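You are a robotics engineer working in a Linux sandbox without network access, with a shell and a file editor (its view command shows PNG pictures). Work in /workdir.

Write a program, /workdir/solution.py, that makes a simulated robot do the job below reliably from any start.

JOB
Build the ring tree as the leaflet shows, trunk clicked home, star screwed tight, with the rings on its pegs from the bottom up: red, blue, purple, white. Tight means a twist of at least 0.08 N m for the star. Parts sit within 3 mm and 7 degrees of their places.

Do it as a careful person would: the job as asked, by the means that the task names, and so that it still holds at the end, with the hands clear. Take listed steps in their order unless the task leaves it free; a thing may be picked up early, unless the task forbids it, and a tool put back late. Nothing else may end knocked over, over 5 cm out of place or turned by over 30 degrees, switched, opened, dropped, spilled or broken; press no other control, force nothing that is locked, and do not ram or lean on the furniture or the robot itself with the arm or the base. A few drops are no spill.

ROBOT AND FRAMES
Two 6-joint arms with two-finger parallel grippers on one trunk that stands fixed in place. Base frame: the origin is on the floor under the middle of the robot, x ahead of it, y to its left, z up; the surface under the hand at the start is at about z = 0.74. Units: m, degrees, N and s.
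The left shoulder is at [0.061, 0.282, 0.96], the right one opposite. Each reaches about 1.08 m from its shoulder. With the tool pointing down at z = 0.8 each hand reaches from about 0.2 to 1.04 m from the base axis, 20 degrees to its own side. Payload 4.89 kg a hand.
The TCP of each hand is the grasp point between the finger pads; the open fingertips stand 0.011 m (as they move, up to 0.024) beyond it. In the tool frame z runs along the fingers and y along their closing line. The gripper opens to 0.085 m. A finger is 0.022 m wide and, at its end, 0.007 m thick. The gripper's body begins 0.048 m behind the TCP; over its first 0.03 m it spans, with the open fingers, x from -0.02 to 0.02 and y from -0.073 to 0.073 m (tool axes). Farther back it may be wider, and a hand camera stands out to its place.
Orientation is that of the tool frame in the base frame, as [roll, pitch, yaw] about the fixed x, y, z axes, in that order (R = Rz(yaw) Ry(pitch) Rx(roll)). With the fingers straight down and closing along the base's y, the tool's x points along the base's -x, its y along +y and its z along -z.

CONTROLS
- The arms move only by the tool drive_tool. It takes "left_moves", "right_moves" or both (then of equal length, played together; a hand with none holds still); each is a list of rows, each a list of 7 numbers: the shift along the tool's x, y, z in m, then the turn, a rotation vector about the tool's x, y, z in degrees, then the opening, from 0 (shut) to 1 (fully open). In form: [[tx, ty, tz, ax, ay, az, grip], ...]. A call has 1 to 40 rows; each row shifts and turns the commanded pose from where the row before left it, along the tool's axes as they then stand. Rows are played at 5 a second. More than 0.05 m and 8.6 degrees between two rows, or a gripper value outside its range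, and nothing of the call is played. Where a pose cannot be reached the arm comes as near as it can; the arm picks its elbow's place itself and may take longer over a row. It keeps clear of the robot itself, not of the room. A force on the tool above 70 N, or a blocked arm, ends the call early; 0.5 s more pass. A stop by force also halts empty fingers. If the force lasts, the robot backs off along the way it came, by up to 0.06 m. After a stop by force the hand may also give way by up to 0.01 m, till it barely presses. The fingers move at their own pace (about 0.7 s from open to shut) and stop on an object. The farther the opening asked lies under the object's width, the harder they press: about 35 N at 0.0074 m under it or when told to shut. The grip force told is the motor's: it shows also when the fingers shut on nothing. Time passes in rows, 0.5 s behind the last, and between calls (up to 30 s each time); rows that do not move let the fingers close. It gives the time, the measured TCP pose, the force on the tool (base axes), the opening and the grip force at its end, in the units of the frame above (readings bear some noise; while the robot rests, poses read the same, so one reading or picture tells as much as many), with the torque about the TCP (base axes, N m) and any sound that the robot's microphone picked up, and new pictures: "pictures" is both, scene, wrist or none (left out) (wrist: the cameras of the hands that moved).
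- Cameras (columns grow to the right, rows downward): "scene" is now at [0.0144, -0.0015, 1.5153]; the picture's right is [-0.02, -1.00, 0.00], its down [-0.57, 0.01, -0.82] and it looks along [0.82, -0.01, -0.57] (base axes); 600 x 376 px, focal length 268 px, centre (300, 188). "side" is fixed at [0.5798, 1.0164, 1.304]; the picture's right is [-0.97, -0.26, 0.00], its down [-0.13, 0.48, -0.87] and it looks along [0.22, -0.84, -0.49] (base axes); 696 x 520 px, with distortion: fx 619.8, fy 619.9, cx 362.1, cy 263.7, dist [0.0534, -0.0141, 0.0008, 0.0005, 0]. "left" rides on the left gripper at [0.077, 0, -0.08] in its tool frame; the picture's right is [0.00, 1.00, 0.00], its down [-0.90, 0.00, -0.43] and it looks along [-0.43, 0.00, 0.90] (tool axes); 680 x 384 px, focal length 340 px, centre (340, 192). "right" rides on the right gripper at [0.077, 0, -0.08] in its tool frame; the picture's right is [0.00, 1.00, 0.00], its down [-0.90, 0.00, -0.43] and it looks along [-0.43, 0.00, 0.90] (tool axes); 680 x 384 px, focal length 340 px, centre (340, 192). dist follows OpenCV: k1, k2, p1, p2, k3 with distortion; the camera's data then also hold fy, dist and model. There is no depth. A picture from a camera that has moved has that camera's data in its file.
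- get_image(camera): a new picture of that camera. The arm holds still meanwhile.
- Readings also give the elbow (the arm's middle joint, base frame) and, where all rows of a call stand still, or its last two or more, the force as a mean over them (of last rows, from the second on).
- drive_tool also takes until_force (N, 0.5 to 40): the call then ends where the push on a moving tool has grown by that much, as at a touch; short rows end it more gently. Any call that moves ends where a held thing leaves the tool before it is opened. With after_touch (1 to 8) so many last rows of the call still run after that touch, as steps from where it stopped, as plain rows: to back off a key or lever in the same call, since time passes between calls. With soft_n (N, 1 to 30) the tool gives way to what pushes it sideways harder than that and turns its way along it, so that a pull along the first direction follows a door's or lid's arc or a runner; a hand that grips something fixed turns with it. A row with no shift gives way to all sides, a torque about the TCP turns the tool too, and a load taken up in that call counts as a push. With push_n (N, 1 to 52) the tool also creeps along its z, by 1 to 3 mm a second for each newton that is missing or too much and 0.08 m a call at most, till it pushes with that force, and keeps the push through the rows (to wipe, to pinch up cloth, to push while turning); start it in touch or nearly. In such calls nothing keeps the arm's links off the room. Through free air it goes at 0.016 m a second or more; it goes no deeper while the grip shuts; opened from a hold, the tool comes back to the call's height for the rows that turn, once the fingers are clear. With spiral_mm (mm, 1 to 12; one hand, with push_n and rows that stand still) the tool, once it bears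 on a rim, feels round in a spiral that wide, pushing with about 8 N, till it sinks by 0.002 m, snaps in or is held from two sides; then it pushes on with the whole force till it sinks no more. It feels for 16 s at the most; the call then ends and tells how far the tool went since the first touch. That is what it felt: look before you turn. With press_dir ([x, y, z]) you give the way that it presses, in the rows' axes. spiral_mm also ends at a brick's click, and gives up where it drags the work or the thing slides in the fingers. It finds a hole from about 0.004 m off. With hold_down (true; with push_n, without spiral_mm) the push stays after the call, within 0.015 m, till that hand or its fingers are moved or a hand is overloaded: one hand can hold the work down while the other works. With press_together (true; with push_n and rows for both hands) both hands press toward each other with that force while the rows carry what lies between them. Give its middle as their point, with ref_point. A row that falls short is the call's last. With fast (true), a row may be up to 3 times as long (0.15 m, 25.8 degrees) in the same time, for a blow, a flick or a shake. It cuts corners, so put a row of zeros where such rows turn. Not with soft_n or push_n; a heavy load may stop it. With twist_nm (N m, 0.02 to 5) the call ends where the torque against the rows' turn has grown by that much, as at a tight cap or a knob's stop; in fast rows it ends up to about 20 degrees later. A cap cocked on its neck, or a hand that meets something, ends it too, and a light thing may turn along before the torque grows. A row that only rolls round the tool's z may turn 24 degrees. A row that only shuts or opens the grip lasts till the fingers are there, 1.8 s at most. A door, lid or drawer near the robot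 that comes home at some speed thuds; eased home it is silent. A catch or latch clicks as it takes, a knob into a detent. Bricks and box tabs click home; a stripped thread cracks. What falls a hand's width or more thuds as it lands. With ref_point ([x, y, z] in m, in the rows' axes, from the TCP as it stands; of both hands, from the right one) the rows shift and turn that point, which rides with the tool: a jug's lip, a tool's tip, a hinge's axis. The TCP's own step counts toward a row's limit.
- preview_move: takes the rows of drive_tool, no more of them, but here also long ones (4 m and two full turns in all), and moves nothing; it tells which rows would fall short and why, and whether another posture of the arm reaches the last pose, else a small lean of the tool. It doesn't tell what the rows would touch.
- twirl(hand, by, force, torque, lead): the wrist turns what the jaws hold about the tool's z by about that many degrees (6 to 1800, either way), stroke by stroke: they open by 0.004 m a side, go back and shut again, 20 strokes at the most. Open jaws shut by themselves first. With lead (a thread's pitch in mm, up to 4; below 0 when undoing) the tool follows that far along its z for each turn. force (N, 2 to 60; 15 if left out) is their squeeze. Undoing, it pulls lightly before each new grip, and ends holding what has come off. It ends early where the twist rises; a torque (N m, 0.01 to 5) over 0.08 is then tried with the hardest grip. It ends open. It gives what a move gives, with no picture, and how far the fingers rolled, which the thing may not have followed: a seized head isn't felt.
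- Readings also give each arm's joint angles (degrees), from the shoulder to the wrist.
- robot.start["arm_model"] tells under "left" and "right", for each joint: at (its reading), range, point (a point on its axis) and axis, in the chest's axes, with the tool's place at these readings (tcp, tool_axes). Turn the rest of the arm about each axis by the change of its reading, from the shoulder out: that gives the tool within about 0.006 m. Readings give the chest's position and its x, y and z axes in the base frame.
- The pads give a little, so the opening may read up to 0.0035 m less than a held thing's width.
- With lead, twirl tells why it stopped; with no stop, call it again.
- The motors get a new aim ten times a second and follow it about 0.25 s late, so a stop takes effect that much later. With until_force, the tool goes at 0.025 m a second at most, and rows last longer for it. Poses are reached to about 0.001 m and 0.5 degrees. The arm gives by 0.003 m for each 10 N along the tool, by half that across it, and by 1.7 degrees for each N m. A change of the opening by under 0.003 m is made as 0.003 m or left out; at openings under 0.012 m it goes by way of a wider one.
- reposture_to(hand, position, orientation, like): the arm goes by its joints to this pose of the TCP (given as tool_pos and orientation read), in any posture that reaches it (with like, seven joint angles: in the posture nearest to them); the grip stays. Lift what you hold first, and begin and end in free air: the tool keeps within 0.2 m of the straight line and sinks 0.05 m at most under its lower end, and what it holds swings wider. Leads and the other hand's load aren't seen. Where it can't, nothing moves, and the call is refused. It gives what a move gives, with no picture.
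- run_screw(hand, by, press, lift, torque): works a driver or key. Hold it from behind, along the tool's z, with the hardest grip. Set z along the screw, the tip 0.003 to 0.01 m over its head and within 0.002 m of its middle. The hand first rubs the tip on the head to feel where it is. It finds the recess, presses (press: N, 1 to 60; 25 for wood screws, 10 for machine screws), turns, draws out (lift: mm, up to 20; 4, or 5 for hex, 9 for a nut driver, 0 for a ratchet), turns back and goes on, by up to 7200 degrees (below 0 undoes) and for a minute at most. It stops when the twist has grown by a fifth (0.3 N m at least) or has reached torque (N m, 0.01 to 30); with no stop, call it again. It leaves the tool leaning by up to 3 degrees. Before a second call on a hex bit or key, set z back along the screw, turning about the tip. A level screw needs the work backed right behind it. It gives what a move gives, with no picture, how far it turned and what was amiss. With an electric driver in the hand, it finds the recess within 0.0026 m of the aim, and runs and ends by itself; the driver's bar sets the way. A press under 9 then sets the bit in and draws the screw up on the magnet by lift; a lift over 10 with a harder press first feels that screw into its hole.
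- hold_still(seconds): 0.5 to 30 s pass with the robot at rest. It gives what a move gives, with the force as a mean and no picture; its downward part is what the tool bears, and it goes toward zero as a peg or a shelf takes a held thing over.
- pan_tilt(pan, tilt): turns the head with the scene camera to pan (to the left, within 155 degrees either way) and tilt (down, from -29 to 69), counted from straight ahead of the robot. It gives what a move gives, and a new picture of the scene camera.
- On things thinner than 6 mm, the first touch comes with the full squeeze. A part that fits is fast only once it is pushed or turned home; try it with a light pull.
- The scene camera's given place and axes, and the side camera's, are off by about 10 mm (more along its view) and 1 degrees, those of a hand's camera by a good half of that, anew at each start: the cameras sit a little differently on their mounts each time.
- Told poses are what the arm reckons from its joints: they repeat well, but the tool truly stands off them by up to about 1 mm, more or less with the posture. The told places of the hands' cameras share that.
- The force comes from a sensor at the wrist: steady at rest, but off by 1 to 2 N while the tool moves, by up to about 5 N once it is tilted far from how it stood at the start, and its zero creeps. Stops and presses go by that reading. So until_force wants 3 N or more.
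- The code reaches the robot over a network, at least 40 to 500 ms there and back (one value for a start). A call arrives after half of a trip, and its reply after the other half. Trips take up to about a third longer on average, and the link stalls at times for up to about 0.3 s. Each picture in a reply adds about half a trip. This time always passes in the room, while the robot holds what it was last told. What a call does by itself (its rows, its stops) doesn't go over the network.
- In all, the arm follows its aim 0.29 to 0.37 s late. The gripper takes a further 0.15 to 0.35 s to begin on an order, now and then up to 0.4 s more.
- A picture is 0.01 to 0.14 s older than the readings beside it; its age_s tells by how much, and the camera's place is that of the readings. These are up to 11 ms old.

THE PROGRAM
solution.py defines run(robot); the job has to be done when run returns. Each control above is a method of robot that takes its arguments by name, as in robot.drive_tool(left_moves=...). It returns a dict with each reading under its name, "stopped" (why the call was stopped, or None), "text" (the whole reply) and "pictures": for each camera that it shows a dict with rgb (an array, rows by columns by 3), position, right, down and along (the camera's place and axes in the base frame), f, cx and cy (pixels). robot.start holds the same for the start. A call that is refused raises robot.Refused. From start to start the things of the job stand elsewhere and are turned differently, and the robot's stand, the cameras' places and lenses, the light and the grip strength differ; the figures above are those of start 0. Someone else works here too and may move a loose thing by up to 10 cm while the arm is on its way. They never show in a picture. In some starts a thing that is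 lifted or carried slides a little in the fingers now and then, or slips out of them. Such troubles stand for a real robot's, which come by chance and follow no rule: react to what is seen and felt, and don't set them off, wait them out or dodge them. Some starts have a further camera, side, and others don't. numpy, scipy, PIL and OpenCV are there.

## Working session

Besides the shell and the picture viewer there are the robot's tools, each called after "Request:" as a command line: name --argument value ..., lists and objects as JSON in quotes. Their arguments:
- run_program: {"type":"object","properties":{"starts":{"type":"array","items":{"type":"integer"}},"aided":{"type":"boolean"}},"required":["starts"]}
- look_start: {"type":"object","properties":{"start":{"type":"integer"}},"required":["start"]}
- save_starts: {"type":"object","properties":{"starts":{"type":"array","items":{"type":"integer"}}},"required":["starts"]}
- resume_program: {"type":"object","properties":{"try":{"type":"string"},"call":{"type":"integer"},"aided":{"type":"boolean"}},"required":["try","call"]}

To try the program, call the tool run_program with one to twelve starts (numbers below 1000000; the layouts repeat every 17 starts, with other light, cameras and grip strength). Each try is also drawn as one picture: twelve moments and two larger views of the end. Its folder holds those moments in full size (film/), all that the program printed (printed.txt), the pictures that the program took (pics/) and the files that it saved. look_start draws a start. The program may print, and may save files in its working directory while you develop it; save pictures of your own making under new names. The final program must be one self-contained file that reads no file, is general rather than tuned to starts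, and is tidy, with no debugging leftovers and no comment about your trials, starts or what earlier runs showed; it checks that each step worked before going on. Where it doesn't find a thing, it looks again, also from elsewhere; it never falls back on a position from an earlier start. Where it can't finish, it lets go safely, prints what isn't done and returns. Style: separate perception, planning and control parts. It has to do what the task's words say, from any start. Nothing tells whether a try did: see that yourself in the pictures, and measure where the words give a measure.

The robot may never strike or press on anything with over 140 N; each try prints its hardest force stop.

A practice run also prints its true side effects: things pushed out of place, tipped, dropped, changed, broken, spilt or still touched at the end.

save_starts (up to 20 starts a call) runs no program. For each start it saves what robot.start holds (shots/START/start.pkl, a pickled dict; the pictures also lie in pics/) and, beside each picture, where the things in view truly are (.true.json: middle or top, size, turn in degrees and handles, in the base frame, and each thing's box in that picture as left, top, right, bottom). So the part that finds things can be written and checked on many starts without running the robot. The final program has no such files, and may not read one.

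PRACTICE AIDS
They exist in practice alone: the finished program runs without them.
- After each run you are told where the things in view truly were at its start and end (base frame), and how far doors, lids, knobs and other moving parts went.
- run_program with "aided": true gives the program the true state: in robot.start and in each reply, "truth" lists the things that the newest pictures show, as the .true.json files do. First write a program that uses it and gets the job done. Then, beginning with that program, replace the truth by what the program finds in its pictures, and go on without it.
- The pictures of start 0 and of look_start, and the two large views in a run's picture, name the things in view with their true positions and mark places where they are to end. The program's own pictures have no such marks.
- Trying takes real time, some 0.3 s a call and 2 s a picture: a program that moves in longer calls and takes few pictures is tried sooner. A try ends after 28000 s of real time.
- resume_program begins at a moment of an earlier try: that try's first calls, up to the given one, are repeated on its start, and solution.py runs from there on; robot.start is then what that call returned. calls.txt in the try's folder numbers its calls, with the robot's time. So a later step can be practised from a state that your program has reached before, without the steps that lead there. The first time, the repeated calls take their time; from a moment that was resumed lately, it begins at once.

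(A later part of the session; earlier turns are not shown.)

```bash
cd /workdir && wc -l src/*.py && cat src/p6_bench.py
```

```text
   342 src/p1_geometry.py
   795 src/p2_perception.py
   281 src/p3_planning.py
   512 src/p4_grasps.py
   154 src/p5_control.py
   573 src/p6_bench.py
   108 src/p7_job.py
  2765 total


# ======================================================================================
# 5. Skills: looking, picking, placing, pressing and screwing
# ======================================================================================

SURVEY = {"left": [(0.66, 0.5, 30), (0.89, 0.5, 42), (0.89, 0.24, 42), (0.66, 0.24, 30)],
          "right": [(0.66, 0.02, 30), (0.89, 0.02, 42), (0.89, -0.24, 42), (0.66, -0.24, 30)]}
WRIST_TURNS = np.array([(0, 0, 0, 0, 0, 110), (0, 0, 0, 80, 0, 0), (0, 0, 0, 0, 0, 0)])
TABLE_BOX = (0.44, -0.5, TABLE_Z + 0.002), (1.16, 0.8, TABLE_Z + 0.08)
TOUCH = 6.0
TIGHT_TWIST, MOST_STROKES = 0.24, 20


class Moved(Trouble):
    """A part was found, but not as the plan had it."""


@dataclass
class Load:
    """A part in a hand, how it is held by now, and where it is bound."""
    hand: Hand
    part: Part
    grasp: Grasp
    seat: Seat

    @property
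    def pose(self):
        return self.hand.pose @ inverse(self.grasp.pose)

    @property
    def points(self):
        return self.grasp.load(self.part)

    @property
    def held(self):
        return self.grasp.width - 0.005 < self.hand.width < self.grasp.width + 0.003


class Bench:
    """The two hands, what is known of the parts, and the moves that keep that knowledge fresh."""

    def __init__(self, robot):
        self.hands = {side: Hand(robot, side) for side in SIDES}
        self.scene = Scene([], [], on_table(1.2, 0), None)
        self.load = None
        self.doubted = []
        self.swings = itertools.cycle((0, 30, -30))

    def things(self, *without):
        carried = [self.load.part] if self.load else []
        parts = [part for part in self.scene.tree + self.scene.loose if part not in (*without, *carried)]
        return as_things([*parts, Part("leaflet", self.scene.leaflet @ turn("y", LEAFLET_LEAN))])

    def space(self, hand, seat=None):
        return self.scene.space(hand.side, self.load and self.load.part, seat, self.hands[other_side(hand.side)].joints)

    # ---- getting about

    def try_to_go(self, hand, goal):
        """Takes a hand through free air to a pose; tells whether there was a way."""
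        start, end = joints_for(hand.side, hand.pose, 3 * LEEWAY), joints_for(hand.side, goal, LEEWAY)
        points = self.load.points if self.load and self.load.hand is hand else None
        path = end is not None and self.space(hand).route(
            hand.joints if start is None else start, end, max(hand.opening, hand.width), points)
        if path:
            hand.travel(path, 0.045 if points is None else 0.035)
        return bool(path)

    def go(self, hand, goal):
        if not self.try_to_go(hand, goal):
            raise Trouble(f"no free way for the {hand.side} hand")

    def park(self, hand):
        if np.abs(hand.joints - parked(hand.side)).max() > 3:
            self.go(hand, arm_at(hand.side, parked(hand.side))[0])

    def use(self, side):
        """The hand on that side, once the other is out of its way."""
        self.park(self.hands[other_side(side)])
        return self.hands[side]

    def view_of(self, side, target, reach, slants, azimuths, headroom=0.05, unhidden=False):
        """A picture of a place, with open fingers unless they hold something; None if that hand can't get one."""
        hand = self.use(side)
        space = self.space(hand)
        space.floor += headroom
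        tools = viewpoints(space, hand.mount, target, reach, slants, azimuths, self.load and self.load.points)
        tools = [tool for tool in tools if not unhidden or space.sees((tool @ hand.mount)[:3, 3], target)]
        if tools and not self.load and self.space(hand).gap(hand.joints, FULL_OPENING) > ROOMY:
            hand.opening = FULL_OPENING
        if not any(self.try_to_go(hand, tool) for tool in tools[:2]):
            return None
        return self.look_at_load() if self.load else hand.look()

    def views_round(self, target, reach, side=None, unhidden=False):
        """Up to three pictures of a place from different directions, by that hand or else the nearer one first."""
        def views(side):
            for swing in (0, 50, -50, 100, -100, 150, -150)[:7 if unhidden else 3]:
                azimuths = bearing(target - arm_origin(side)) + swing + np.array([0, -15, 15])
                yield self.view_of(side, target, reach, [45, 35, 55, 25], azimuths, unhidden=unhidden)

        side = side or ("left" if target[1] > 0 else "right")
        return itertools.islice(filter(None, itertools.chain(views(side), views(other_side(side)))), 3)

    # ---- looking the table over

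    def overview(self, side, swing):
        views = [self.view_of(side, (x, y, TABLE_Z), 0.37, [slant, slant + 10, slant - 10],
                              [swing, swing - 30, swing + 30] if self.scene.tree else [swing], 0.09)
                 for x, y, slant in SURVEY[side]]
        return [view for view in views if view]

    def find_told_mount(self, side):
        """Finds where on a hand its pictures say that the camera is, from three different turns of the wrist."""
        hand, views, readings = self.use(side), [], []
        for wrist in WRIST_TURNS:
            self.go(hand, arm_at(side, parked(side) + wrist)[0])
            views.append(hand.snap())
            readings.append(hand.reading)
        hand.told_mount = shift(*told_offset(views, readings)) @ hand.told_mount

    def calibrate(self, side, views):
        """Finds the camera's place on a hand, from the views so far and from two close ones of the base."""
        hand, base = self.hands[side], self.scene.tree[0]
        facing = bearing(base.middle - arm_origin(side))
        for slants, swings in (([25, 35, 50, 60], (-30, -15)), ([55, 45], (30, 15))):
            view = self.view_of(side, base.middle, 0.24, slants, [facing + swing for swing in swings])
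            views += [view] if view else []
        seen = [(view, found[0].pose) for view in views for found in [sightings(view, ["base"])] if found]
        if seen:
            hand.mount, _ = calibrate_on_base(*zip(*seen))
        for view in views:
            view.mount = hand.mount

    def first_survey(self):
        """Finds the base, the leaflet and the parts, and calibrates the hands' cameras on the way."""
        scene, views = self.scene, {side: [] for side in SIDES}
        for side in SIDES:
            self.find_told_mount(side)
        for swing in itertools.islice(self.swings, 3):
            for side in SIDES:
                views[side] += self.overview(side, swing)
                self.hands[side].mount = calibrate_on_fingers(views[side])
            self.take_stock(views["left"] + views["right"])
            leaflet = find_leaflet(views["left"] + views["right"], scene.loose) if scene.loose else None
            if scene.tree and leaflet is not None:
                break
        if not (scene.tree and scene.loose):
            raise Trouble("the kit isn't in sight")
        behind = skins(scene.tree + scene.loose)[:, 0].max() + 0.03
        scene.leaflet = on_table(behind, scene.tree[0].middle[1]) if leaflet is None else leaflet
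        for side in ("right", "left"):
            self.calibrate(side, views[side])
        self.take_stock(views["left"] + views["right"])
        if scene.missing():
            self.survey()
        self.check_colours()
        scene.area = ConvexHull(skins(scene.tree + scene.loose)[:, :2])

    def take_stock(self, views):
        parts = find_parts(views, KIT, self.things(*self.scene.tree, *self.scene.loose))
        self.scene.tree = [part for part in parts if part.kind == "base"]
        self.scene.loose = [part for part in parts if part.kind != "base"]
        self.read_colours(views)

    def read_colours(self, views):
        for ring in (part for part in self.scene.loose if part.kind == "ring"):
            votes = sum(band_votes(view, ring.pose, self.things(ring)) for view in views if view.shows(ring.middle))
            ring.colour_votes = ring.colour_votes / 2 + votes
        self.scene.name_rings()

    def recolour(self, view, part):
        """Takes in what a close view tells of a part's colour; tells whether that has changed its name."""
        name = part.name
        if part.kind == "ring":
            part.colour_votes = part.colour_votes + 3 * band_votes(view, part.pose, self.things(part))
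            self.scene.name_rings()
        return part.name != name

    def check_colours(self):
        """Takes close views of each loose ring whose colour isn't sure."""
        for part in self.scene.loose:
            views = self.views_round(part.middle, 0.2, unhidden=True)
            while part.colour_unsure and (view := next(views, None)):
                self.recolour(view, part)

    def survey(self):
        """Looks the table over again, twice if a part stays missing, and finds the tree and the loose parts anew."""
        scene, views = self.scene, []
        for swing in itertools.islice(self.swings, 2):
            views += self.overview("left", swing) + self.overview("right", swing)
            self.move_tree(find_tree(views, scene.tree))
            scene.loose = [part for part in scene.loose if part not in self.doubted]
            scene.loose = [confirm(views, replace(part, score=1.0), self.things(part)) for part in scene.loose]
            scene.loose = [part for part in scene.loose if part.score > GOOD_SCORE or self.view_showing(part, [])]
            self.hunt(views, *TABLE_BOX)
            if scene.missing():
                foot = scene.tree[0].pose[:3, 3]
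                views += self.views_round(foot + 0.1 * UP, 0.32)
                self.hunt(views, foot - (0.14, 0.14, 0), foot + (0.14, 0.14, 0.28))
            scene.loose += find_parts(views, scene.missing(), self.things(), scene.tree + scene.loose)
            self.read_colours(views)
            if not scene.missing():
                break
        self.check_colours()

    def hunt(self, views, low, high):
        """Finds missing parts where the views show something unknown within a box, and adds close views of each."""
        for paint in LOOKALIKES:
            dead_ends = []
            while len(dead_ends) < 2 and (kinds := [kind for kind in self.scene.missing() if paint_of(kind) == paint]):
                things = self.things()
                clouds = [cloud for cloud in stray_clouds(views, paint, things, low, high)
                          if all(np.linalg.norm(cloud.mean(axis=0) - spot) > 0.03 for spot in dead_ends)]
                if not clouds:
                    break
                close = list(self.views_round(clouds[0].mean(axis=0), 0.26, unhidden=True))
                views += close
                part = close and identify(views, close, kinds, clouds[0], things)
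                if part and could_rest(part, self.scene.tree + self.scene.loose):
                    self.scene.loose.append(part)
                else:
                    dead_ends.append(clouds[0].mean(axis=0))

    def move_tree(self, fit):
        if fit.score < TREE_SCORE:
            raise Trouble("the tree isn't where it was")
        change = fit.pose @ inverse(self.scene.tree[0].pose)
        for part in self.scene.tree:
            part.pose = change @ part.pose

    def look_at_tree(self, views, host=None):
        """Corrects the tree's pose, and that of a bough within its play; tells whether the views show enough for it."""
        fit = follow_tree(views, self.scene.tree, self.things(*self.scene.tree))
        enough = fit.edges >= (30 if fit.score >= TREE_SCORE else 70)
        if enough:
            self.move_tree(fit)
        if host and host.kind in BOUGH_LENGTHS:
            host.pose = follow_bough(views, host, self.things(host)).pose
        return enough

    def view_showing(self, part, views, side=None):
        """A view that bears out a part's pose: one of those given, or else a new one from near by; or None."""
        near = self.views_round(part.middle, 0.22, side, unhidden=part.kind == "ring")
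        return next((view for view in itertools.chain(views, near) if bears_out(view, part, self.things(part))), None)

    # ---- picking up

    def pick(self, plan):
        hand, part, grasp = self.use(plan.side), plan.part, plan.grasp
        hand.opening = grasp.opening
        self.go(hand, plan.approach)
        self.look_before_grasp(hand.look(), part)
        above, goal = hand.pose, part.pose @ plan.twin @ grasp.pose
        try:
            if all(hand.feel(goal, TOUCH, 0.004) and distance(hand.pose, goal) > 0.002 for _ in range(2)):
                raise Trouble(f"something is in the way to the {part.name}")
            view = hand.look()
            if is_gone(view, part, self.things(part)):
                raise Trouble(f"the {part.name} isn't between the fingers")
            if self.recolour(view, part):
                raise Moved(f"the ring is a {part.name}")
            held_at = centred(inverse(part.pose @ plan.twin) @ hand.pose, grasp.pose)
            load = Load(hand, part, replace(grasp, pose=held_at), plan.seat)
            hand.grip(grasp.width - 0.01)
            if not load.held:
                hand.grip(grasp.opening)
                raise Trouble(f"the fingers missed the {part.name}")
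            self.load = load
        finally:
            hand.slide(above)

    def drag(self, plan):
        """Pinches a part and draws it over the table."""
        hand, part, grasp = self.use(plan.side), plan.part, plan.grasp
        hand.opening = grasp.opening
        self.go(hand, plan.approach)
        above, goal = hand.look().tool, part.pose @ grasp.pose
        if all(hand.feel(goal, TOUCH, 0.004) and distance(hand.pose, goal) > 0.004 for _ in range(2)):
            hand.slide(above)
            raise Trouble(f"something is in the way to the {part.name}")
        hand.grip(grasp.width - 0.022)
        if hand.width > max(0.004, hand.opening + 0.002):
            hand.feel(raised(plan.seat.pose @ grasp.pose, 0.002), 2 * TOUCH, stride=0.005)
            part.pose = hand.pose @ inverse(grasp.pose)
        hand.grip(grasp.opening)
        self.back_off(hand)

    def look_before_grasp(self, view, part):
        fit = locate(view, part.kind, part.pose, 0.008, (0,), self.things(part))
        if fit.score < PRESENT:
            raise Trouble(f"the {part.name} isn't where it was")
        pose = right_way_round([view], part.kind, fit.pose, self.things(part))
        strayed = np.linalg.norm(apply(pose, part.shape.skin) - part.skin, axis=1).max()
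        part.pose = pose
        if self.recolour(view, part) or strayed > 0.006:
            raise Moved(f"the {part.name} isn't as the plan had it")

    # ---- putting down

    def look_at_load(self):
        """Takes a picture and finds the held part in it."""
        load = self.load
        view = load.hand.look()
        if not load.held:
            raise Trouble(f"the {load.part.name} slipped out")
        fit = follow_load(view, load.part.kind, load.pose, self.things())
        if fit.good:
            load.grasp = replace(load.grasp, pose=inverse(fit.pose) @ view.tool)
        view.carried = [(load.part.shape, load.pose)]
        return view

    def line_up(self, seat, turned):
        """Brings the held part right over its seat."""
        load, hand = self.load, self.load.hand

        def over_seat(height):
            return raised(seat.pose @ turned @ load.grasp.pose, height)

        if seat.kind == "trunk" and seat.host:
            facing = bearing(over_seat(0)[:3, 2])
            view = self.view_of(hand.side, seat.host.middle, 0.26, [45, 35, 55], [facing, facing - 25, facing + 25], 0)
            if view:
                self.look_at_tree([view])
        self.go(hand, over_seat(seat.entry + STAGING))
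        views = []
        for leeway in (1, 1, 1, 1.3, 1.6, 2):
            views.append(self.look_at_load())
            if seat.host and not self.look_at_tree(views[:1] + views[1:][-1:], seat.host) and len(views) == 1:
                self.look_past_load(over_seat(seat.entry + STAGING))
            goal = over_seat(seat.entry + HOVER)
            if self.space(hand, seat).gap_along(over_seat(0), goal, load.grasp.opening, LEEWAY, GRAZING) < GRAZING:
                raise Trouble(f"the {load.part.name} can't be put down the way it is held")
            miss = distance(load.pose, goal @ inverse(load.grasp.pose))
            if max(miss / 0.0009, angle_between(hand.pose, goal) / 0.8) < leeway * (1 if seat.host else 3):
                return
            hand.slide(goal, 0.012)
        raise Trouble(f"the {load.part.name} won't line up")

    def look_past_load(self, staging):
        """Looks at the tree from both sides of a pose from which the held part hides it."""
        hand, views = self.load.hand, []
        for aside in (staging @ shift(y=0.055), staging @ shift(y=-0.055)):
            if self.space(hand).gap_at(aside, hand.width, self.load.points) >= ROOMY:
                self.go(hand, aside)
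                views.append(self.look_at_load())
        if views:
            self.look_at_tree(views)
        self.go(hand, staging)

    def thread(self, seat, turned):
        """Steps a held bough over the trunk's end, too gently to tilt it in the fingers; tells if it got over.

        The chamfer pushes it toward the middle. The flat end doesn't, and then it is tried a little to each side.
        """
        hand = self.load.hand
        start = raised(seat.pose @ turned @ self.load.grasp.pose, seat.entry - STUD_LENGTH + 0.002)
        asides = [0.0018 * sign * seat.pose[:3, axis] for axis in (0, 1) for sign in (1, -1)]
        idle, highest = hand.weigh(hand.pose), 0.0
        hand.feel(start, TOUCH, stride=0.0012)
        for _ in range(60):
            push = hand.weigh(raised(hand.pose, -0.0012)) - idle
            if push[2] < 2.8:
                if hand.height < start[2, 3] - 0.009:
                    return True
                continue
            highest = max(highest, hand.height)
            if np.linalg.norm(push[:2]) > 1 or hand.height < highest - 0.0012:
                hand.slide(shift(*apply(turn("z", bearing(push)), (0.0009, 0, 0.002))) @ hand.pose)
            elif asides:
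                hand.slide(shift(*asides.pop(0)) @ start)
            else:
                break
        return False

    def lower(self, seat, turned):
        """Lowers the held part onto its seat, giving way sideways and feeling for the way in; tells if it got there."""
        load, hand = self.load, self.load.hand
        floor, stalls = (seat.pose @ turned @ load.grasp.pose)[2, 3], 0
        yielding = {"soft_n": 2} if seat.host else {}
        push = 6 if np.linalg.norm(load.grasp.pose[:2, 3]) > 0.035 else 9
        for _ in range(16):
            before = hand.height - floor
            if stalls == 0:
                crawl = before > seat.entry - 0.012 or before < 0.02
                depth = min(before + 0.001 if crawl else before - 0.005, 0.034 if crawl else 0.09)
                hand.feel(raised(hand.pose, -depth), TOUCH, stride=0.0012 if crawl else 0.0024, **yielding)
            else:
                hand.press(push, 2, **yielding if stalls == 1 else {"spiral_mm": 4})
            left = hand.height - floor
            if not load.held:
                raise Trouble(f"the {load.part.name} slipped out")
            stalls = 0 if before - left > 0.002 else stalls + 1
            seated = stalls > bool(seat.host) and left < 0.007 and not seat.screws
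            if left < 0.0028 or seated:
                return True
            if stalls > 2 * bool(seat.host):
                break
        return False

    def lift_off(self, seat, turned):
        """Draws the held part back up, gently, till it is clear of its seat."""
        hand = self.load.hand
        clear = (seat.pose @ turned @ self.load.grasp.pose)[2, 3] + seat.entry + HOVER
        for _ in range(6):
            if hand.height < clear:
                hand.feel(raised(hand.pose, min(0.09, clear + 0.003 - hand.height)), 10, stride=0.0024, soft_n=2)

    def release(self):
        """Opens the fingers and draws the hand back. The part counts as on the tree once it is seen on its seat."""
        load, self.load = self.load, None
        part, hand, seat = load.part, load.hand, load.seat
        part.pose = min((seat.pose @ turned for turned in seat.turns), key=lambda pose: angle_between(pose, load.pose))
        hand.grip(load.grasp.opening)
        self.back_off(hand)
        if seat.host:
            view = self.view_showing(part, [hand.look()], hand.side)
            if not view:
                raise Trouble(f"the {part.name} isn't on its seat")
            self.scene.loose.remove(part)
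            self.scene.tree.append(part)
            part.pose = part.pose if seat.screws else seat.pose
            self.look_at_tree([view], part)

    def back_off(self, hand):
        way = self.space(hand).way_out(hand.pose, hand.opening, LEEWAY, least=0.0005, lengths=(0.07, 0.1))
        hand.slide(way[0] if way else raised(hand.pose, 0.07))

    def put(self, seat, turned):
        """Puts the held part on a seat."""
        self.load.seat = seat
        for _ in range(2):
            self.line_up(seat, turned)
            if (not seat.threads or self.thread(seat, turned)) and self.lower(seat, turned):
                if seat.screws:
                    self.screw_stroke(self.load.hand, self.load.pose[:3, 3])
                return self.release()
            self.lift_off(seat, turned)
        raise Trouble(f"the {self.load.part.name} won't go down")

    def carry_out(self, plan):
        """Moves a part; till that has worked, its pose is doubted and the hold counts as failed."""
        hold, self.doubted = (plan.side, plan.grasp), [plan.part]
        self.scene.failures[hold] += 1
        if plan.drags:
            self.drag(plan)
        else:
            self.pick(plan)
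            self.put(plan.seat, plan.turned)
            self.scene.failures[hold] -= 1
        if plan.drags or plan.seat.tips:
            self.survey()
        self.doubted = []

    # ---- after trouble

    def free_hands(self):
        """Brings both hands into free air, with nothing in them."""
        load = self.load
        if load and not load.held:
            if load.seat.host and np.linalg.norm((load.pose - load.seat.pose)[:2, 3]) < 0.03:
                with suppress(Trouble):
                    self.release()
            else:
                self.load = None
                load.hand.grip(load.grasp.opening)
        for hand in self.hands.values():
            if self.space(hand).gap(hand.joints, hand.opening) < ROOMY:
                self.back_off(hand)
        if self.load:
            self.set_aside()

    def set_aside(self):
        """Puts the held part on a free spot of the table."""
        load, scene = self.load, self.scene
        self.look_at_load()
        space = self.space(load.hand)
        kind = load.part.kind
        for height, rest in itertools.product((0, 0.006), (lying(kind), laid(kind, load.pose))):
            for pose in itertools.islice(scene.free_places(load.part, rest, scene.tree), 80):
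                seat = Seat(kind, raised(pose, height))
                placing = plan_place(space, seat, load.grasp)
                if placing:
                    return self.put(seat, placing[1])
        raise Trouble(f"there is no place to put the {load.part.name} down")

    def withdraw(self):
        """Lets go of anything held, where need be on whatever lies under it, and takes both hands clear."""
        with suppress(Trouble):
            self.free_hands()
        with suppress(Trouble):
            if self.load:
                load, self.load = self.load, None
                load.hand.feel(raised(load.hand.pose, TABLE_Z - apply(load.hand.pose, load.points)[:, 2].min()), TOUCH)
                load.hand.grip(load.grasp.opening)
                self.back_off(load.hand)
        for hand in self.hands.values():
            with suppress(Trouble):
                self.park(hand)

    # ---- the trunk and the star

    def hover_over_trunk(self, tools, opening):
        """Takes the hand that gets there best to over one of the poses, given in the trunk's frame."""
        trunk, options = self.scene.tree[1], []
        for side, tool in itertools.product(SIDES, tools):
            joints = joints_for(side, raised(trunk.pose @ tool, 0.03), LEEWAY)
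            if joints is not None and self.scene.space(side).gap(joints, opening) > TIGHT:
                options.append((strain(joints), side, tool))
        if not options:
            raise Trouble("the top of the trunk is out of reach")
        _, side, tool = min(options, key=lambda option: option[0])
        hand = self.use(side)
        hand.opening = opening
        self.go(hand, raised(trunk.pose @ tool, 0.03))
        self.look_at_tree([hand.look()])
        return hand, trunk.pose @ tool

    def click_trunk(self):
        """Presses the trunk down with shut fingers, harder and harder, till it snaps into the socket."""
        if any("snap" in hand.sounds for hand in self.hands.values()):
            return
        top = shift(z=TRUNK_LENGTH + STUD_LENGTH + fingertip(0))
        hand, tool = self.hover_over_trunk([top @ aim(yaw, 0) for yaw in range(0, 360, 15)], 0.0)
        hand.slide(raised(tool, 0.01))
        if hand.feel(raised(tool, -0.004), 4, 0.014):
            for force in (20, 30, 40, 48, 52):
                if "snap" not in hand.sounds:
                    hand.press(force, 2)
            hand.ease_off()
        hand.slide(raised(tool, 0.03))
        if "snap" not in hand.sounds:
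            raise Trouble("the trunk didn't click")

    @staticmethod
    def screw_stroke(hand, centre):
        """Turns the held star clockwise by up to half a turn; tells whether it has come tight."""
        idle = hand.torque[2]
        if hand.roll_to(90) < 5 or not hand.spin(centre, hand.roll_to(90), 5, push_n=4, twist_nm=0.1):
            return False
        for _ in range(20):
            hand.spin(centre, 1.5, 1)
            if hand.torque[2] - idle > TIGHT_TWIST:
                return True
        return False

    def tighten_star(self):
        """Screws the star down, half a turn at a time, till the twist shows that it is tight."""
        trunk, star = self.scene.tree[1], next(part for part in self.scene.tree if part.kind == "star")
        grasp, opening = STEPS[-1].seat(self.scene.tree).grasps[0], 0.07
        hand, tool = self.hover_over_trunk(
            [inverse(trunk.pose) @ star.pose @ twin @ grasp.pose for twin in symmetries("star")], opening)
        centre = tool[:3, 3]
        try:
            for _ in range(MOST_STROKES):
                hand.slide(tool, 0.008)
                hand.grip(0)
                if abs(hand.width - grasp.width) > 0.003:
                    raise Trouble("the fingers missed the star")
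                tight = self.screw_stroke(hand, centre)
                star.pose = make_pose(star.pose[:3, 3], (hand.pose @ inverse(grasp.pose))[:3, :3])
                if tight:
                    star.pose[:3, 3] = apply(trunk.pose, (0, 0, TRUNK_LENGTH + 0.001))
                    return
                hand.grip(opening)
                hand.pose = hand.measured_pose
                hand.roll(-180)
                tool = shift(*centre) @ aim(bearing(-hand.pose[:3, 0]), 0)
            raise Trouble("the star won't come tight")
        finally:
            hand.grip(opening)
            self.back_off(hand)
```

```bash
cd /workdir && cat src/p5_control.py
```

```text
# ======================================================================================
# 4. Control
# ======================================================================================

class Trouble(Exception):
    """A step didn't work out."""


class Hand:
    """Moves one arm, and keeps track of where it was told to be."""

    MOST_ROWS = 40

    def __init__(self, robot, side):
        self.robot, self.side = robot, side
        self.reply = robot.start
        self.told_mount = self.mount = NOMINAL_MOUNT
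        self.reading_error = np.zeros(3)
        self.pose = self.measured_pose
        self.opening = self.width
        self.sounds = []

    @property
    def reading(self):
        return np.array(self.reply[self.side + "_tool_pos"])

    @property
    def measured_pose(self):
        rotation = Rotation.from_euler("xyz", self.reply[self.side + "_orientation"], degrees=True)
        return make_pose(self.reading - self.reading_error, rotation.as_matrix())

    @property
    def height(self):
        return self.measured_pose[2, 3]

    @property
    def width(self):
        return self.reply[self.side + "_width"]

    @property
    def force(self):
        return np.array(self.reply[self.side + "_ft_force"])

    @property
    def torque(self):
        return np.array(self.reply[self.side + "_ft_torque"])

    @property
    def joints(self):
        return np.delete(self.reply[self.side + "_joint angles"], 2)

    def play(self, poses, **options):
        """Drives the tool through the poses, one to a row; tells why it was stopped, if it was."""
        for first in range(0, len(poses), self.MOST_ROWS):
            rows, pose = [], self.pose
            for following in poses[first:first + self.MOST_ROWS]:
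                step, pose = inverse(pose) @ following, following
                swing = Rotation.from_matrix(step[:3, :3]).as_rotvec(degrees=True)
                rows.append([*map(float, step[:3, 3]), *map(float, swing), min(1.0, self.opening / FULL_OPENING)])
            try:
                self.reply = self.robot.drive_tool(**{self.side + "_moves": rows}, **options)
            except self.robot.Refused as refusal:
                raise Trouble(f"a move of the {self.side} hand was refused: {refusal}") from refusal
            stopped, self.pose = self.reply["stopped"], pose
            self.sounds += str(self.reply.get("heard") or "").replace(",", " ").split()
            if distance(pose, self.measured_pose) > 0.025 and "push_n" not in options:
                stopped = stopped or "the arm fell short"
            if stopped or "push_n" in options or "soft_n" in options:
                self.pose = self.measured_pose
            if stopped:
                return stopped
        return None

    @staticmethod
    def _eased(pose_at, stride):
        """Poses along a curve that start and end gently, with no row longer than the stride."""
        for count in itertools.count(3):
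            poses = [pose_at(share * share * (3 - 2 * share)) for share in np.linspace(0, 1, count + 1)]
            if all(distance(a, b) < stride and angle_between(a, b) < 8 for a, b in zip(poses, poses[1:])):
                return poses[1:]

    def _sweep(self, poses):
        stopped = self.play(poses + poses[-1:])
        if stopped:
            raise Trouble(f"a move of the {self.side} hand was stopped: {stopped}")
        if distance(self.pose, self.measured_pose) > 0.002:
            self.pose = self.measured_pose

    def travel(self, postures, stride):
        """Passes through the postures in free air."""
        poses = []
        for a, b in zip(postures, postures[1:]):
            poses += self._eased(lambda share: arm_at(self.side, a + share * (b - a))[0], stride)
        self._sweep(poses)

    def slide(self, goal, stride=0.02):
        """Goes in a straight line through free air."""
        self._sweep(self._eased(lambda share: between(self.pose, goal, share), stride))

    def feel(self, goal, force, crawl=0.0, stride=0.01, **options):
        """Goes in a straight line, the last stretch at a crawl; tells whether it met that much force."""
        length = max(distance(self.pose, goal), angle_between(self.pose, goal) / 400, 1e-4)
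        crawl = min(crawl, length)
        marks = np.r_[np.linspace(0, length - crawl, 1 + math.ceil((length - crawl) / stride))[1:],
                      np.linspace(length - crawl, length, 1 + math.ceil(crawl / 0.0012))[1:]]
        poses = [between(self.pose, goal, mark / length) for mark in marks]
        return bool(self.play(poses, until_force=force, **options))

    def weigh(self, pose):
        """Takes a small step, rests, and gives the mean force there."""
        self.play([pose] * 4)
        return self.force

    def press(self, force, seconds, **options):
        """Pushes straight down with that force."""
        down = [float(value) for value in -self.pose[2, :3]]
        self.play([self.pose] * round(5 * seconds), push_n=force, press_dir=down, **options)

    def ease_off(self):
        """Rises from a hard press, under which the arm has given way."""
        self.play([raised(self.pose, height) for height in (0.015, 0.03, 0.03)])
        self.pose = self.measured_pose

    def spin(self, centre, degrees, stride, **options):
        """Turns the tool clockwise round a vertical axis; tells why it was stopped, if it was."""
        angles = np.linspace(0, degrees, 1 + math.ceil(abs(degrees) / stride))[1:]
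        poses = [shift(*centre) @ turn("z", -angle) @ shift(*-centre) @ self.pose for angle in angles]
        return self.play(poses, **options)

    def roll(self, degrees):
        """Turns the empty hand quickly round its own axis."""
        angles = np.linspace(0, degrees, 1 + math.ceil(abs(degrees) / 23))[1:]
        self.play([self.pose @ turn("z", angle) for angle in angles])

    def roll_to(self, angle):
        """How far the tool, pointing down, turns clockwise till the wrist stands that far past its middle."""
        return angle + SIDES[self.side] * self.joints[5]

    def grip(self, opening):
        self.opening = max(0.0, opening)
        self.play([self.pose] * 2)

    def snap(self):
        picture = self.robot.get_image(camera=self.side)["pictures"][self.side]
        return View(picture, self.width, self.told_mount, self.mount)

    def look(self):
        """Takes a picture. The camera's place tells the tool's pose more steadily than the readings do."""
        view = self.snap()
        self.reading_error = self.reading - view.tool[:3, 3]
        self.pose = view.tool
        return view
```

```bash
cd /workdir && sed -n 1,420p src/p2_perception.py
```

```text
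# ======================================================================================
# 2. Perception
# ======================================================================================

FREE = 1.0
FIXED = 1e-5
LEVEL = np.eye(3)[:2]
TREE_SCORE, PRESENT, GOOD_SCORE = 0.26, 0.33, 0.42
FAINTEST_STUD = 0.08


def resting(kind, pose):
    """How far the fit of a part on the table may stray: along x, y, z (m) and about x, y, z (rad)."""
    return np.array([FREE, FREE, 0.0004, FIXED, FIXED, FIXED if kind in WHEELS and abs(pose[2, 2]) > 0.9 else FREE])


def ramp(value, low, high):
    return np.clip((value - low) / (high - low), 0, 1)


def sample(image, pixels):
    """Bilinear samples of an image at an array of (column, row) pixels."""
    flat = pixels.reshape(len(pixels), -1, 2).astype(np.float32)
    values = cv2.remap(image, flat, None, cv2.INTER_LINEAR, borderMode=cv2.BORDER_REPLICATE)
    return values.reshape(pixels.shape[:-1] + image.shape[2:])


class View:
    """A picture of a hand's camera, with the tool's pose and opening at that time."""

    carried = ()

    def __init__(self, picture, opening, told_mount, mount):
        axes = Rotation.from_matrix(np.c_[picture["right"], picture["down"], picture["along"]]).as_matrix()
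        self.tool = make_pose(picture["position"], axes) @ inverse(told_mount)
        self.mount = mount
        self.opening = round(opening, 3)
        self.rgb = np.asarray(picture["rgb"])
        self.focal = picture["f"]
        self.centre = np.array([picture["cx"], picture["cy"]]) - 0.5
        self.size = np.array(self.rgb.shape[1::-1])

    @property
    def camera(self):
        return self.tool @ self.mount

    @property
    def riders(self):
        """The hand and what it carries, each as (shape, pose)."""
        return [(hand_shape(self.opening), self.tool), *self.carried]

    def project(self, points):
        local = apply(inverse(self.camera), points)
        return local[..., :2] / np.maximum(local[..., 2:], 1e-3) * self.focal + self.centre

    def rays(self, pixels):
        return np.c_[(pixels - self.centre) / self.focal, np.ones(len(pixels))]

    def on_plane(self, pixels, height):
        """Where the rays through the pixels meet a level plane."""
        camera = self.camera
        rays = self.rays(np.atleast_2d(pixels)) @ camera[:3, :3].T
        return camera[:3, 3] + rays * ((height - camera[2, 3]) / np.minimum(rays[:, 2:], -1e-3))

    def contains(self, pixels, margin=3):
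        return np.all((pixels > margin) & (pixels < self.size - 1 - margin), axis=-1)

    def shows(self, point):
        """Whether a point lies in the picture, near enough to make out a part there."""
        return bool(self.contains(self.project(point))) and np.linalg.norm(point - self.camera[:3, 3]) < 0.65

    @cached_property
    def smooth(self):
        return cv2.GaussianBlur(self.rgb.astype(np.float32), (0, 0), 0.7)

    @cached_property
    def tint(self):
        """Log red/green, log blue/green and brightness, each relative to the white table."""
        logs = np.log(self.smooth + 6)
        chroma = logs[..., [0, 2]] - logs[..., 1:2]
        light = self.smooth.mean(axis=2)
        pale = np.abs(chroma).max(axis=2) < 0.3
        white = pale & (light >= np.percentile(light[pale], 60)) if pale.any() else ~pale
        return np.dstack([chroma - np.median(chroma[white], axis=0), light / np.median(light[white])])

    @cached_property
    def likeness(self):
        """For each paint, how much each pixel looks like it (0 to 1)."""
        red, blue, light = np.moveaxis(self.tint, 2, 0)
        warm = ramp(red, -0.1, 0.05) * ramp(red + 0.5 * blue, 0.65, 0.4)
        maps = {"green": ramp(-red, 0.11, 0.3) * ramp(blue, 0.2, 0.0),
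                "red": ramp(red + 0.5 * blue, 0.45, 0.8),
                "brown": ramp(light, 0.68, 0.48) * ramp(red, 0.9, 0.6) * ramp(red, -0.2, -0.05),
                "wood": warm * ramp(red - blue, 0.2, 0.5),
                "gold": warm * ramp(-blue, 0.15, 0.55),
                "dark": ramp(light, 0.65, 0.4) * ramp(np.abs(red) + np.abs(blue), 0.6, 0.35)}
        return {name: values.astype(np.float32) for name, values in maps.items()}

    def trace(self, pixels, things):
        """Depth, paint and index of the nearest of the (shape, pose) things at each pixel."""
        rays = self.rays(pixels).astype(np.float32)
        low, high = rays[:, :2].min(axis=0), rays[:, :2].max(axis=0)
        depth, paint, index = np.full(len(rays), np.inf), np.full(len(rays), "", "U8"), np.full(len(rays), -1)
        to_camera = inverse(self.camera)
        for number, (shape, pose) in enumerate(things):
            corners = apply(to_camera @ pose, shape.triangles)
            flat = corners[..., :2] / np.maximum(corners[..., 2:], 1e-3)
            normals = np.cross(corners[:, 1] - corners[:, 0], corners[:, 2] - corners[:, 0])
            offsets = np.sum(normals * corners[:, 0], axis=1)
            keep = np.flatnonzero((offsets < 0) & np.all((flat.max(axis=1) > low) & (flat.min(axis=1) < high), axis=1))
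            if not len(keep):
                continue
            inside = np.ones((len(rays), len(keep)), bool)
            for k in range(3):
                inside &= rays @ np.cross(corners[keep, k - 1], corners[keep, k]).T.astype(np.float32) <= 0
            ray, face = np.nonzero(inside)
            face = keep[face]
            reach = offsets[face] / np.minimum(np.sum(rays[ray] * normals[face], axis=1), -1e-15)
            order = [k for k in np.argsort(-reach) if reach[k] < depth[ray[k]]]
            depth[ray[order]], paint[ray[order]], index[ray[order]] = reach[order], shape.paints[face[order]], number
        return depth, paint, index


class Outline:
    """The edges that some rigidly joined pieces should show in a view, and the paints beside them."""

    GAP = 2.0

    def __init__(self, view, pieces, pose, others=(), with_hand=True, most=350):
        self.view, self.pose = view, pose
        eye = apply(inverse(pose), view.camera[:3, 3])
        points, tangents, contours = [], [], []
        for shape, place in pieces:
            sight = apply(inverse(place), eye) - shape.points
            a, b = np.sum(sight * shape.normal_a, axis=1) > 0, np.sum(sight * shape.normal_b, axis=1) > 0
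            shown = (a ^ b) | (a & b & shape.creases)
            points.append(apply(place, shape.points[shown]))
            tangents.append(shape.tangents[shown] @ place[:3, :3].T)
            contours.append((a ^ b)[shown])
        points, tangents, contours = map(np.concatenate, (points, tangents, contours))
        total = len(points)
        keep = np.flatnonzero(view.contains(view.project(apply(pose, points)), 5))
        in_frame = len(keep) / total
        keep = keep[np.linspace(0, len(keep) - 1, min(len(keep), most)).astype(int)]
        self.points, self.contours, self.share = points[keep], contours[keep], 0.0
        self.pixels = view.project(apply(pose, self.points))
        along = view.project(apply(pose, self.points + 1e-4 * tangents[keep])) - self.pixels
        self.normals = along[:, ::-1] * (-1, 1) / np.maximum(np.linalg.norm(along, axis=1, keepdims=True), 1e-9)
        self.paints = np.full((2, len(keep)), "", "U8")
        if len(keep):
            things = [(shape, pose @ place) for shape, place in pieces] + list(others)
            self._drop_hidden(pose, things + view.riders * with_hand, len(pieces))
            self.share *= in_frame

    def _drop_hidden(self, pose, things, own):
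        probes = np.concatenate([self.pixels + step * self.normals for step in (self.GAP, -self.GAP, 0.3, -0.3)])
        depth, paint, index = (values.reshape(4, -1) for values in self.view.trace(probes, things))
        nearer = depth < apply(inverse(self.view.camera) @ pose, self.points)[:, 2] - 0.002
        covered = (nearer[:2] & (index[:2] >= own)).any(axis=0)
        shown = ~covered & ~(nearer[2] & nearer[3])
        self.share = 1 - covered.mean()
        self.paints = paint[:2]
        self.keep(shown)

    def keep(self, chosen):
        self.points, self.pixels, self.normals, self.contours = (
            values[chosen] for values in (self.points, self.pixels, self.normals, self.contours))
        self.paints = self.paints[:, chosen]

    def scores(self, shifts=np.zeros((1, 3)), gap=GAP):
        """How well the paints change across the edges as they should, for each shift of the edges' points."""
        total, count = np.zeros(shifts.shape[-2]), 0
        pixels = self.view.project(apply(self.pose, self.points)[:, None] + shifts)
        for name, likeness in self.view.likeness.items():
            sides = (self.paints[0] == name).astype(int) - (self.paints[1] == name)
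            if sides.any():
                at, step = pixels[sides != 0], (gap * sides[:, None] * self.normals)[sides != 0][:, None]
                total += np.sum(sample(likeness, at + step) - sample(likeness, at - step), axis=0)
                count += np.count_nonzero(sides)
        return total / max(count, 15)

    def best_shift(self, radius, axes=LEVEL):
        """The best shift within the radius along two axes, and its score."""
        best, step = np.zeros(3), min(0.003, max(0.0004, radius / 12))
        for reach, spacing in ((radius, step), (step, step / 4)):
            steps = np.arange(-round(reach / spacing), round(reach / spacing) + 1) * spacing
            shifts = best + np.stack(np.meshgrid(steps, steps), axis=-1).reshape(-1, 2) @ axes
            scores = self.scores(shifts)
            chosen = np.argmax(scores - 0.03 * np.linalg.norm(shifts, axis=1) / radius)
            best = shifts[chosen]
        return best, float(scores[chosen])

    def _agreement(self, lines):
        """For places along each edge's normal, whether the paints change there the way they should."""
        agreement = np.where(self.paints[0] == self.paints[1], 0.5, 1.0)[:, None] * np.ones(lines.shape[1])
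        for name, likeness in self.view.likeness.items():
            sides = (self.paints[0] == name).astype(int) - (self.paints[1] == name)
            if sides.any():
                at, gap = lines[sides != 0], (1.2 * sides[:, None] * self.normals)[sides != 0][:, None]
                agreement[sides != 0] *= 0.05 + ramp(sample(likeness, at + gap) - sample(likeness, at - gap), -0.1, 0.3)
        return agreement

    def match(self, pose, reach):
        """Seeks the sharpest change of colour across each edge: (points, normals, pixels, weights)."""
        view = self.view
        pixels = view.project(apply(pose, self.points))
        if not len(pixels):
            return self.points, self.normals, pixels, np.zeros(0)
        offsets = np.arange(-reach - 1, reach + 1.01, 0.25)
        lines = pixels[:, None] + offsets[:, None] * self.normals[:, None]
        along = self.normals[:, None, ::-1] * (-1, 1)
        colours = sum(sample(view.smooth, lines + k * along) for k in (-1, 0, 1)) / 3
        change = np.linalg.norm(colours[:, 6:] - colours[:, :-6], axis=2)
        offsets = offsets[3:-3]
        peaks = (change[:, 1:-1] >= change[:, :-2]) & (change[:, 1:-1] > change[:, 2:])
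        nearness = np.exp(-0.5 * (offsets[1:-1] / (0.8 * reach)) ** 2)
        agreement = self._agreement(lines[:, 4:-4])
        merit = peaks * change[:, 1:-1] * nearness * agreement
        rows, best = np.arange(len(pixels)), merit.argmax(axis=1) + 1
        before, peak, after = (change[rows, best + k] for k in (-1, 0, 1))
        found = offsets[best] + 0.125 * (before - after) / np.minimum(before - 2 * peak + after, -1e-6)
        weights = peaks.any(axis=1) * ramp(peak, 5, 25) * agreement[rows, best - 1] * np.where(self.contours, 1, 0.3)
        good = weights > 0
        return self.points[good], self.normals[good], (pixels + found[:, None] * self.normals)[good], weights[good]

    def snugness(self):
        """The share of the edges that lie right on a change of colour."""
        points, _, pixels, weights = self.match(self.pose, 2)
        misses = np.linalg.norm(self.view.project(apply(self.pose, points)) - pixels, axis=1)
        return weights @ np.exp(-0.5 * (misses / 0.8) ** 2) / max(10, np.where(self.contours, 1, 0.3).sum())


@dataclass
class Fit:
    pose: np.ndarray
    score: float
    share: float
    edges: int = 0
    snug: float = 0.0

    @property
    def good(self):
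        return self.score >= GOOD_SCORE

    @property
    def merit(self):
        return self.score + self.snug


def alone(kind):
    return [(shape_of(kind), np.eye(4))]


def as_things(parts):
    return [(part.shape, part.pose) for part in parts]


def centre_of(pieces):
    shape, place = pieces[0]
    return apply(place, (shape.low + shape.high) / 2)


def refine(views, pieces, pose, slack, others=(), axes=np.eye(4), reaches=(3, 2, 1.5), prior=None):
    """Moves the pieces until their edges lie on those in the views.

    slack holds the pose near the prior (by default the given pose), along and about the given axes.
    """
    prior = pose if prior is None else prior
    pivot = make_pose(apply(prior, centre_of(pieces)), axes[:3, :3])
    local = inverse(pivot) @ prior
    start = inverse(pivot) @ pose @ inverse(local)
    step = np.r_[start[:3, 3], Rotation.from_matrix(start[:3, :3]).as_rotvec()]
    for stage, reach in enumerate(reaches):
        if stage in (0, len(reaches) - 1):
            outlines = [Outline(view, pieces, pose, others) for view in views]
        matches = [outline.match(pose, reach) for outline in outlines]
        weights = np.concatenate([match[3] * 60 / max(60, len(match[3])) for match in matches])

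        def misses(values):
            moved = pivot @ twist(values) @ local
            return np.concatenate([np.sum((view.project(apply(moved, points)) - pixels) * normals, axis=1)
                                   for view, (points, normals, pixels, _) in zip(views, matches)])

        slopes = np.stack([(misses(step + 1e-5 * axis) - misses(step)) / 1e-5 for axis in np.eye(6)], axis=1)
        stiffness = 0.7 ** 2 / np.minimum(slack, [0.03] * 3 + [0.5] * 3) ** 2
        for _ in range(4):
            errors = misses(step)
            trust = weights / (1 + (errors / (0.35 * reach)) ** 2)
            step -= np.linalg.solve(slopes.T @ (slopes * trust[:, None]) + np.diag(stiffness),
                                    slopes.T @ (trust * errors) + stiffness * step)
        pose = pivot @ twist(step) @ local
    return judge(views, pieces, pose, others)


def judge(views, pieces, pose, others=()):
    """How well the views bear out that the pieces are at this pose."""
    outlines = [Outline(view, pieces, pose, others) for view in views]
    counts = [len(outline.points) + 1e-6 for outline in outlines]
    score, snug = np.average([(outline.scores()[0], outline.snugness()) for outline in outlines], 0, counts)
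    return Fit(pose, score, max(outline.share for outline in outlines), int(max(counts)), snug)


def search(view, pieces, pose, radius, turns=(0,), others=(), axes=LEVEL):
    """The best pose within a radius along two axes, turned about the third by one of the turns."""
    middle, best = apply(pose, centre_of(pieces)), None
    for degrees in sorted(turns, key=abs):
        turned = twist(np.r_[middle, np.cross(*axes) * math.radians(degrees)]) @ shift(*-middle) @ pose
        outline = Outline(view, pieces, turned, others, most=200)
        offset, score = outline.best_shift(radius, axes)
        if best is None or score > best.score + 0.01:
            best = Fit(shift(*offset) @ turned, score, outline.share)
    return best


def locate(view, kind, pose, radius, yaws=(0,), others=()):
    """Finds a part that rests on the table near the given pose."""
    rough = search(view, alone(kind), grounded(kind, pose), radius, yaws, others)
    if rough.score < 0.5 * GOOD_SCORE:
        return rough
    return refine([view], alone(kind), rough.pose, resting(kind, pose), others)


def likelier(expected, *rivals):
    """The expected fit, unless a rival is clearly better."""
    rival = max(rivals, key=lambda fit: fit.snug, default=expected)
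    return rival if rival.snug > expected.snug + 0.2 and rival.good else expected


def follow_load(view, kind, pose, others=()):
    """Finds a held part near where it should be; it can slide and turn only between the pads.

    One picture tells its distance poorly, so that is kept unless the part has clearly slid.
    """
    pieces, slack = alone(kind), np.array([0.004, 0.0003, 0.004, 0.003, 0.03, 0.003])
    sight = apply(inverse(view.tool) @ pose, centre_of(pieces)) - view.mount[:3, 3]
    facing = view.tool @ turn("y", math.degrees(math.atan2(sight[0], sight[2])))
    rough = search(view, pieces, pose, 0.012, (0, -4, 4, -9, 9, -15, 15), others, view.tool[:3, [0, 2]].T)
    kept = refine([view], pieces, pose, np.array([0.0002, 0.0001, FIXED, 0.001, 0.002, 0.001]), others, facing)
    slid = [refine([view], pieces, start, slack, others, view.tool, (6, 4, 3, 2, 1.5)) for start in (pose, rough.pose)]
    before, *after = (view.project(apply(fit.pose, shape_of(kind).skin)) for fit in (kept, *slid))
    return likelier(kept, *[fit for fit, pixels in zip(slid, after)
                            if np.abs(pixels - before)[view.contains(before)].max(initial=0) > 2.5])


def follow_tree(views, tree, others=(), radius=0.015, turns=(0, -3, 3)):
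    """Finds the tree within a radius of where it last stood, going by the last view first; gives its base's pose."""
    base = tree[0].pose
    pieces = [(part.shape, inverse(base) @ part.pose) for part in tree]
    slack = np.array([0.0005, 0.0005, 0.0003, FIXED, FIXED, 0.005])
    near = search(views[-1], pieces, base, 0.003, (0,), others, views[-1].camera[:3, :2].T)
    far = search(views[-1], pieces, base, radius, turns, others)
    return likelier(refine(views, pieces, near.pose, slack, others, prior=base),
                    refine(views, pieces, far.pose, 6 * slack, others))


def find_tree(views, tree):
    """Finds the tree in the two views that face it best, even if it was moved some way."""
    middle = tree[0].middle
    views = sorted(views, key=lambda view: unit(middle - view.camera[:3, 3]) @ view.camera[:3, 2])[-2:]
    fit = follow_tree(views, tree)
    return fit if fit.good else follow_tree(views, tree, (), 0.15, range(-42, 43, 6))


def follow_bough(views, bough, others=()):
    """Fits a bough on the tree, within the play that it has on the trunk."""
    return refine(views, alone(bough.kind), bough.pose, np.array([0.0006, 0.0006, 0.0004, 0.002, 0.002, 0.02]), others)


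def presence(view, kind, pose, others=()):
    """How well a view bears out that a part is at this pose, give or take a little."""
    return search(view, alone(kind), pose, 0.0015, (0,), others, view.camera[:3, :2].T).score


# ---- finding loose parts

def blobs(view, paint, height, least_area):
    """Patches of a paint, each as its points on a level plane at that height over the table."""
    mask = cv2.morphologyEx((view.likeness[paint] > 0.5).astype(np.uint8), cv2.MORPH_CLOSE, np.ones((3, 3)))
    count, labels, stats, _ = cv2.connectedComponentsWithStats(mask)
    for label in range(1, count):
        if stats[label, cv2.CC_STAT_AREA] < 8:
            continue
        points = view.on_plane(np.argwhere(labels == label)[:, ::-1].astype(float), TABLE_Z + height)
        sight = np.median(points, axis=0) - view.camera[:3, 3]
        reach = np.linalg.norm(sight)
        if reach < 0.75 and len(points) * (reach / view.focal) ** 2 > least_area and -sight[2] > 0.35 * reach:
            yield points[:, :2]


def spread(points):
    """Middle, bearing, length and width of the smallest rectangle round the points."""
    middle, (length, width), angle = cv2.minAreaRect(points.astype(np.float32) * 1000)
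    if width > length:
        length, width, angle = width, length, angle + 90
    return np.array(middle) / 1000, angle, length / 1000, width / 1000


def guesses(view, kinds):
    """Guesses at loose parts from patches of colour: (kind, pose, radius, yaws) to search from."""
    for points in blobs(view, "red", 0.042, 1.2e-3) if "base" in kinds else ():
        middle, _, length, _ = spread(points)
        if length < 0.11:
            yield "base", on_table(*middle), 0.012, range(0, 90, 8)
    for points in blobs(view, "green", 0.009, 6e-4):
        middle, angle, length, width = spread(points)
        for kind, true_length in BOUGH_LENGTHS.items():
            if abs(length - true_length) < 0.022 and width < 0.06:
                yaws = range(-40, 41, 8) if kind == "top bough" else (-3, 0, 3)
                yield kind, on_table(*middle, angle), 0.008, yaws
    for points in blobs(view, "wood", 0.012, 2.5e-4):
        middle, angle, length, width = spread(points)
        if 0.19 < length < 0.26 and width < 0.07:
            yield "trunk", on_table(*middle, angle) @ lying("trunk"), 0.015, (-2, 0, 2)
        elif 0.024 < width and length < 0.11:
            ends = [0] if length < 0.07 else [-0.25 * length, 0.25 * length]
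            for along in ends:
                yield "bead", on_table(*middle, angle) @ shift(along), 0.014, (0,)
    for points in blobs(view, "gold", 0.009, 2e-5):
```

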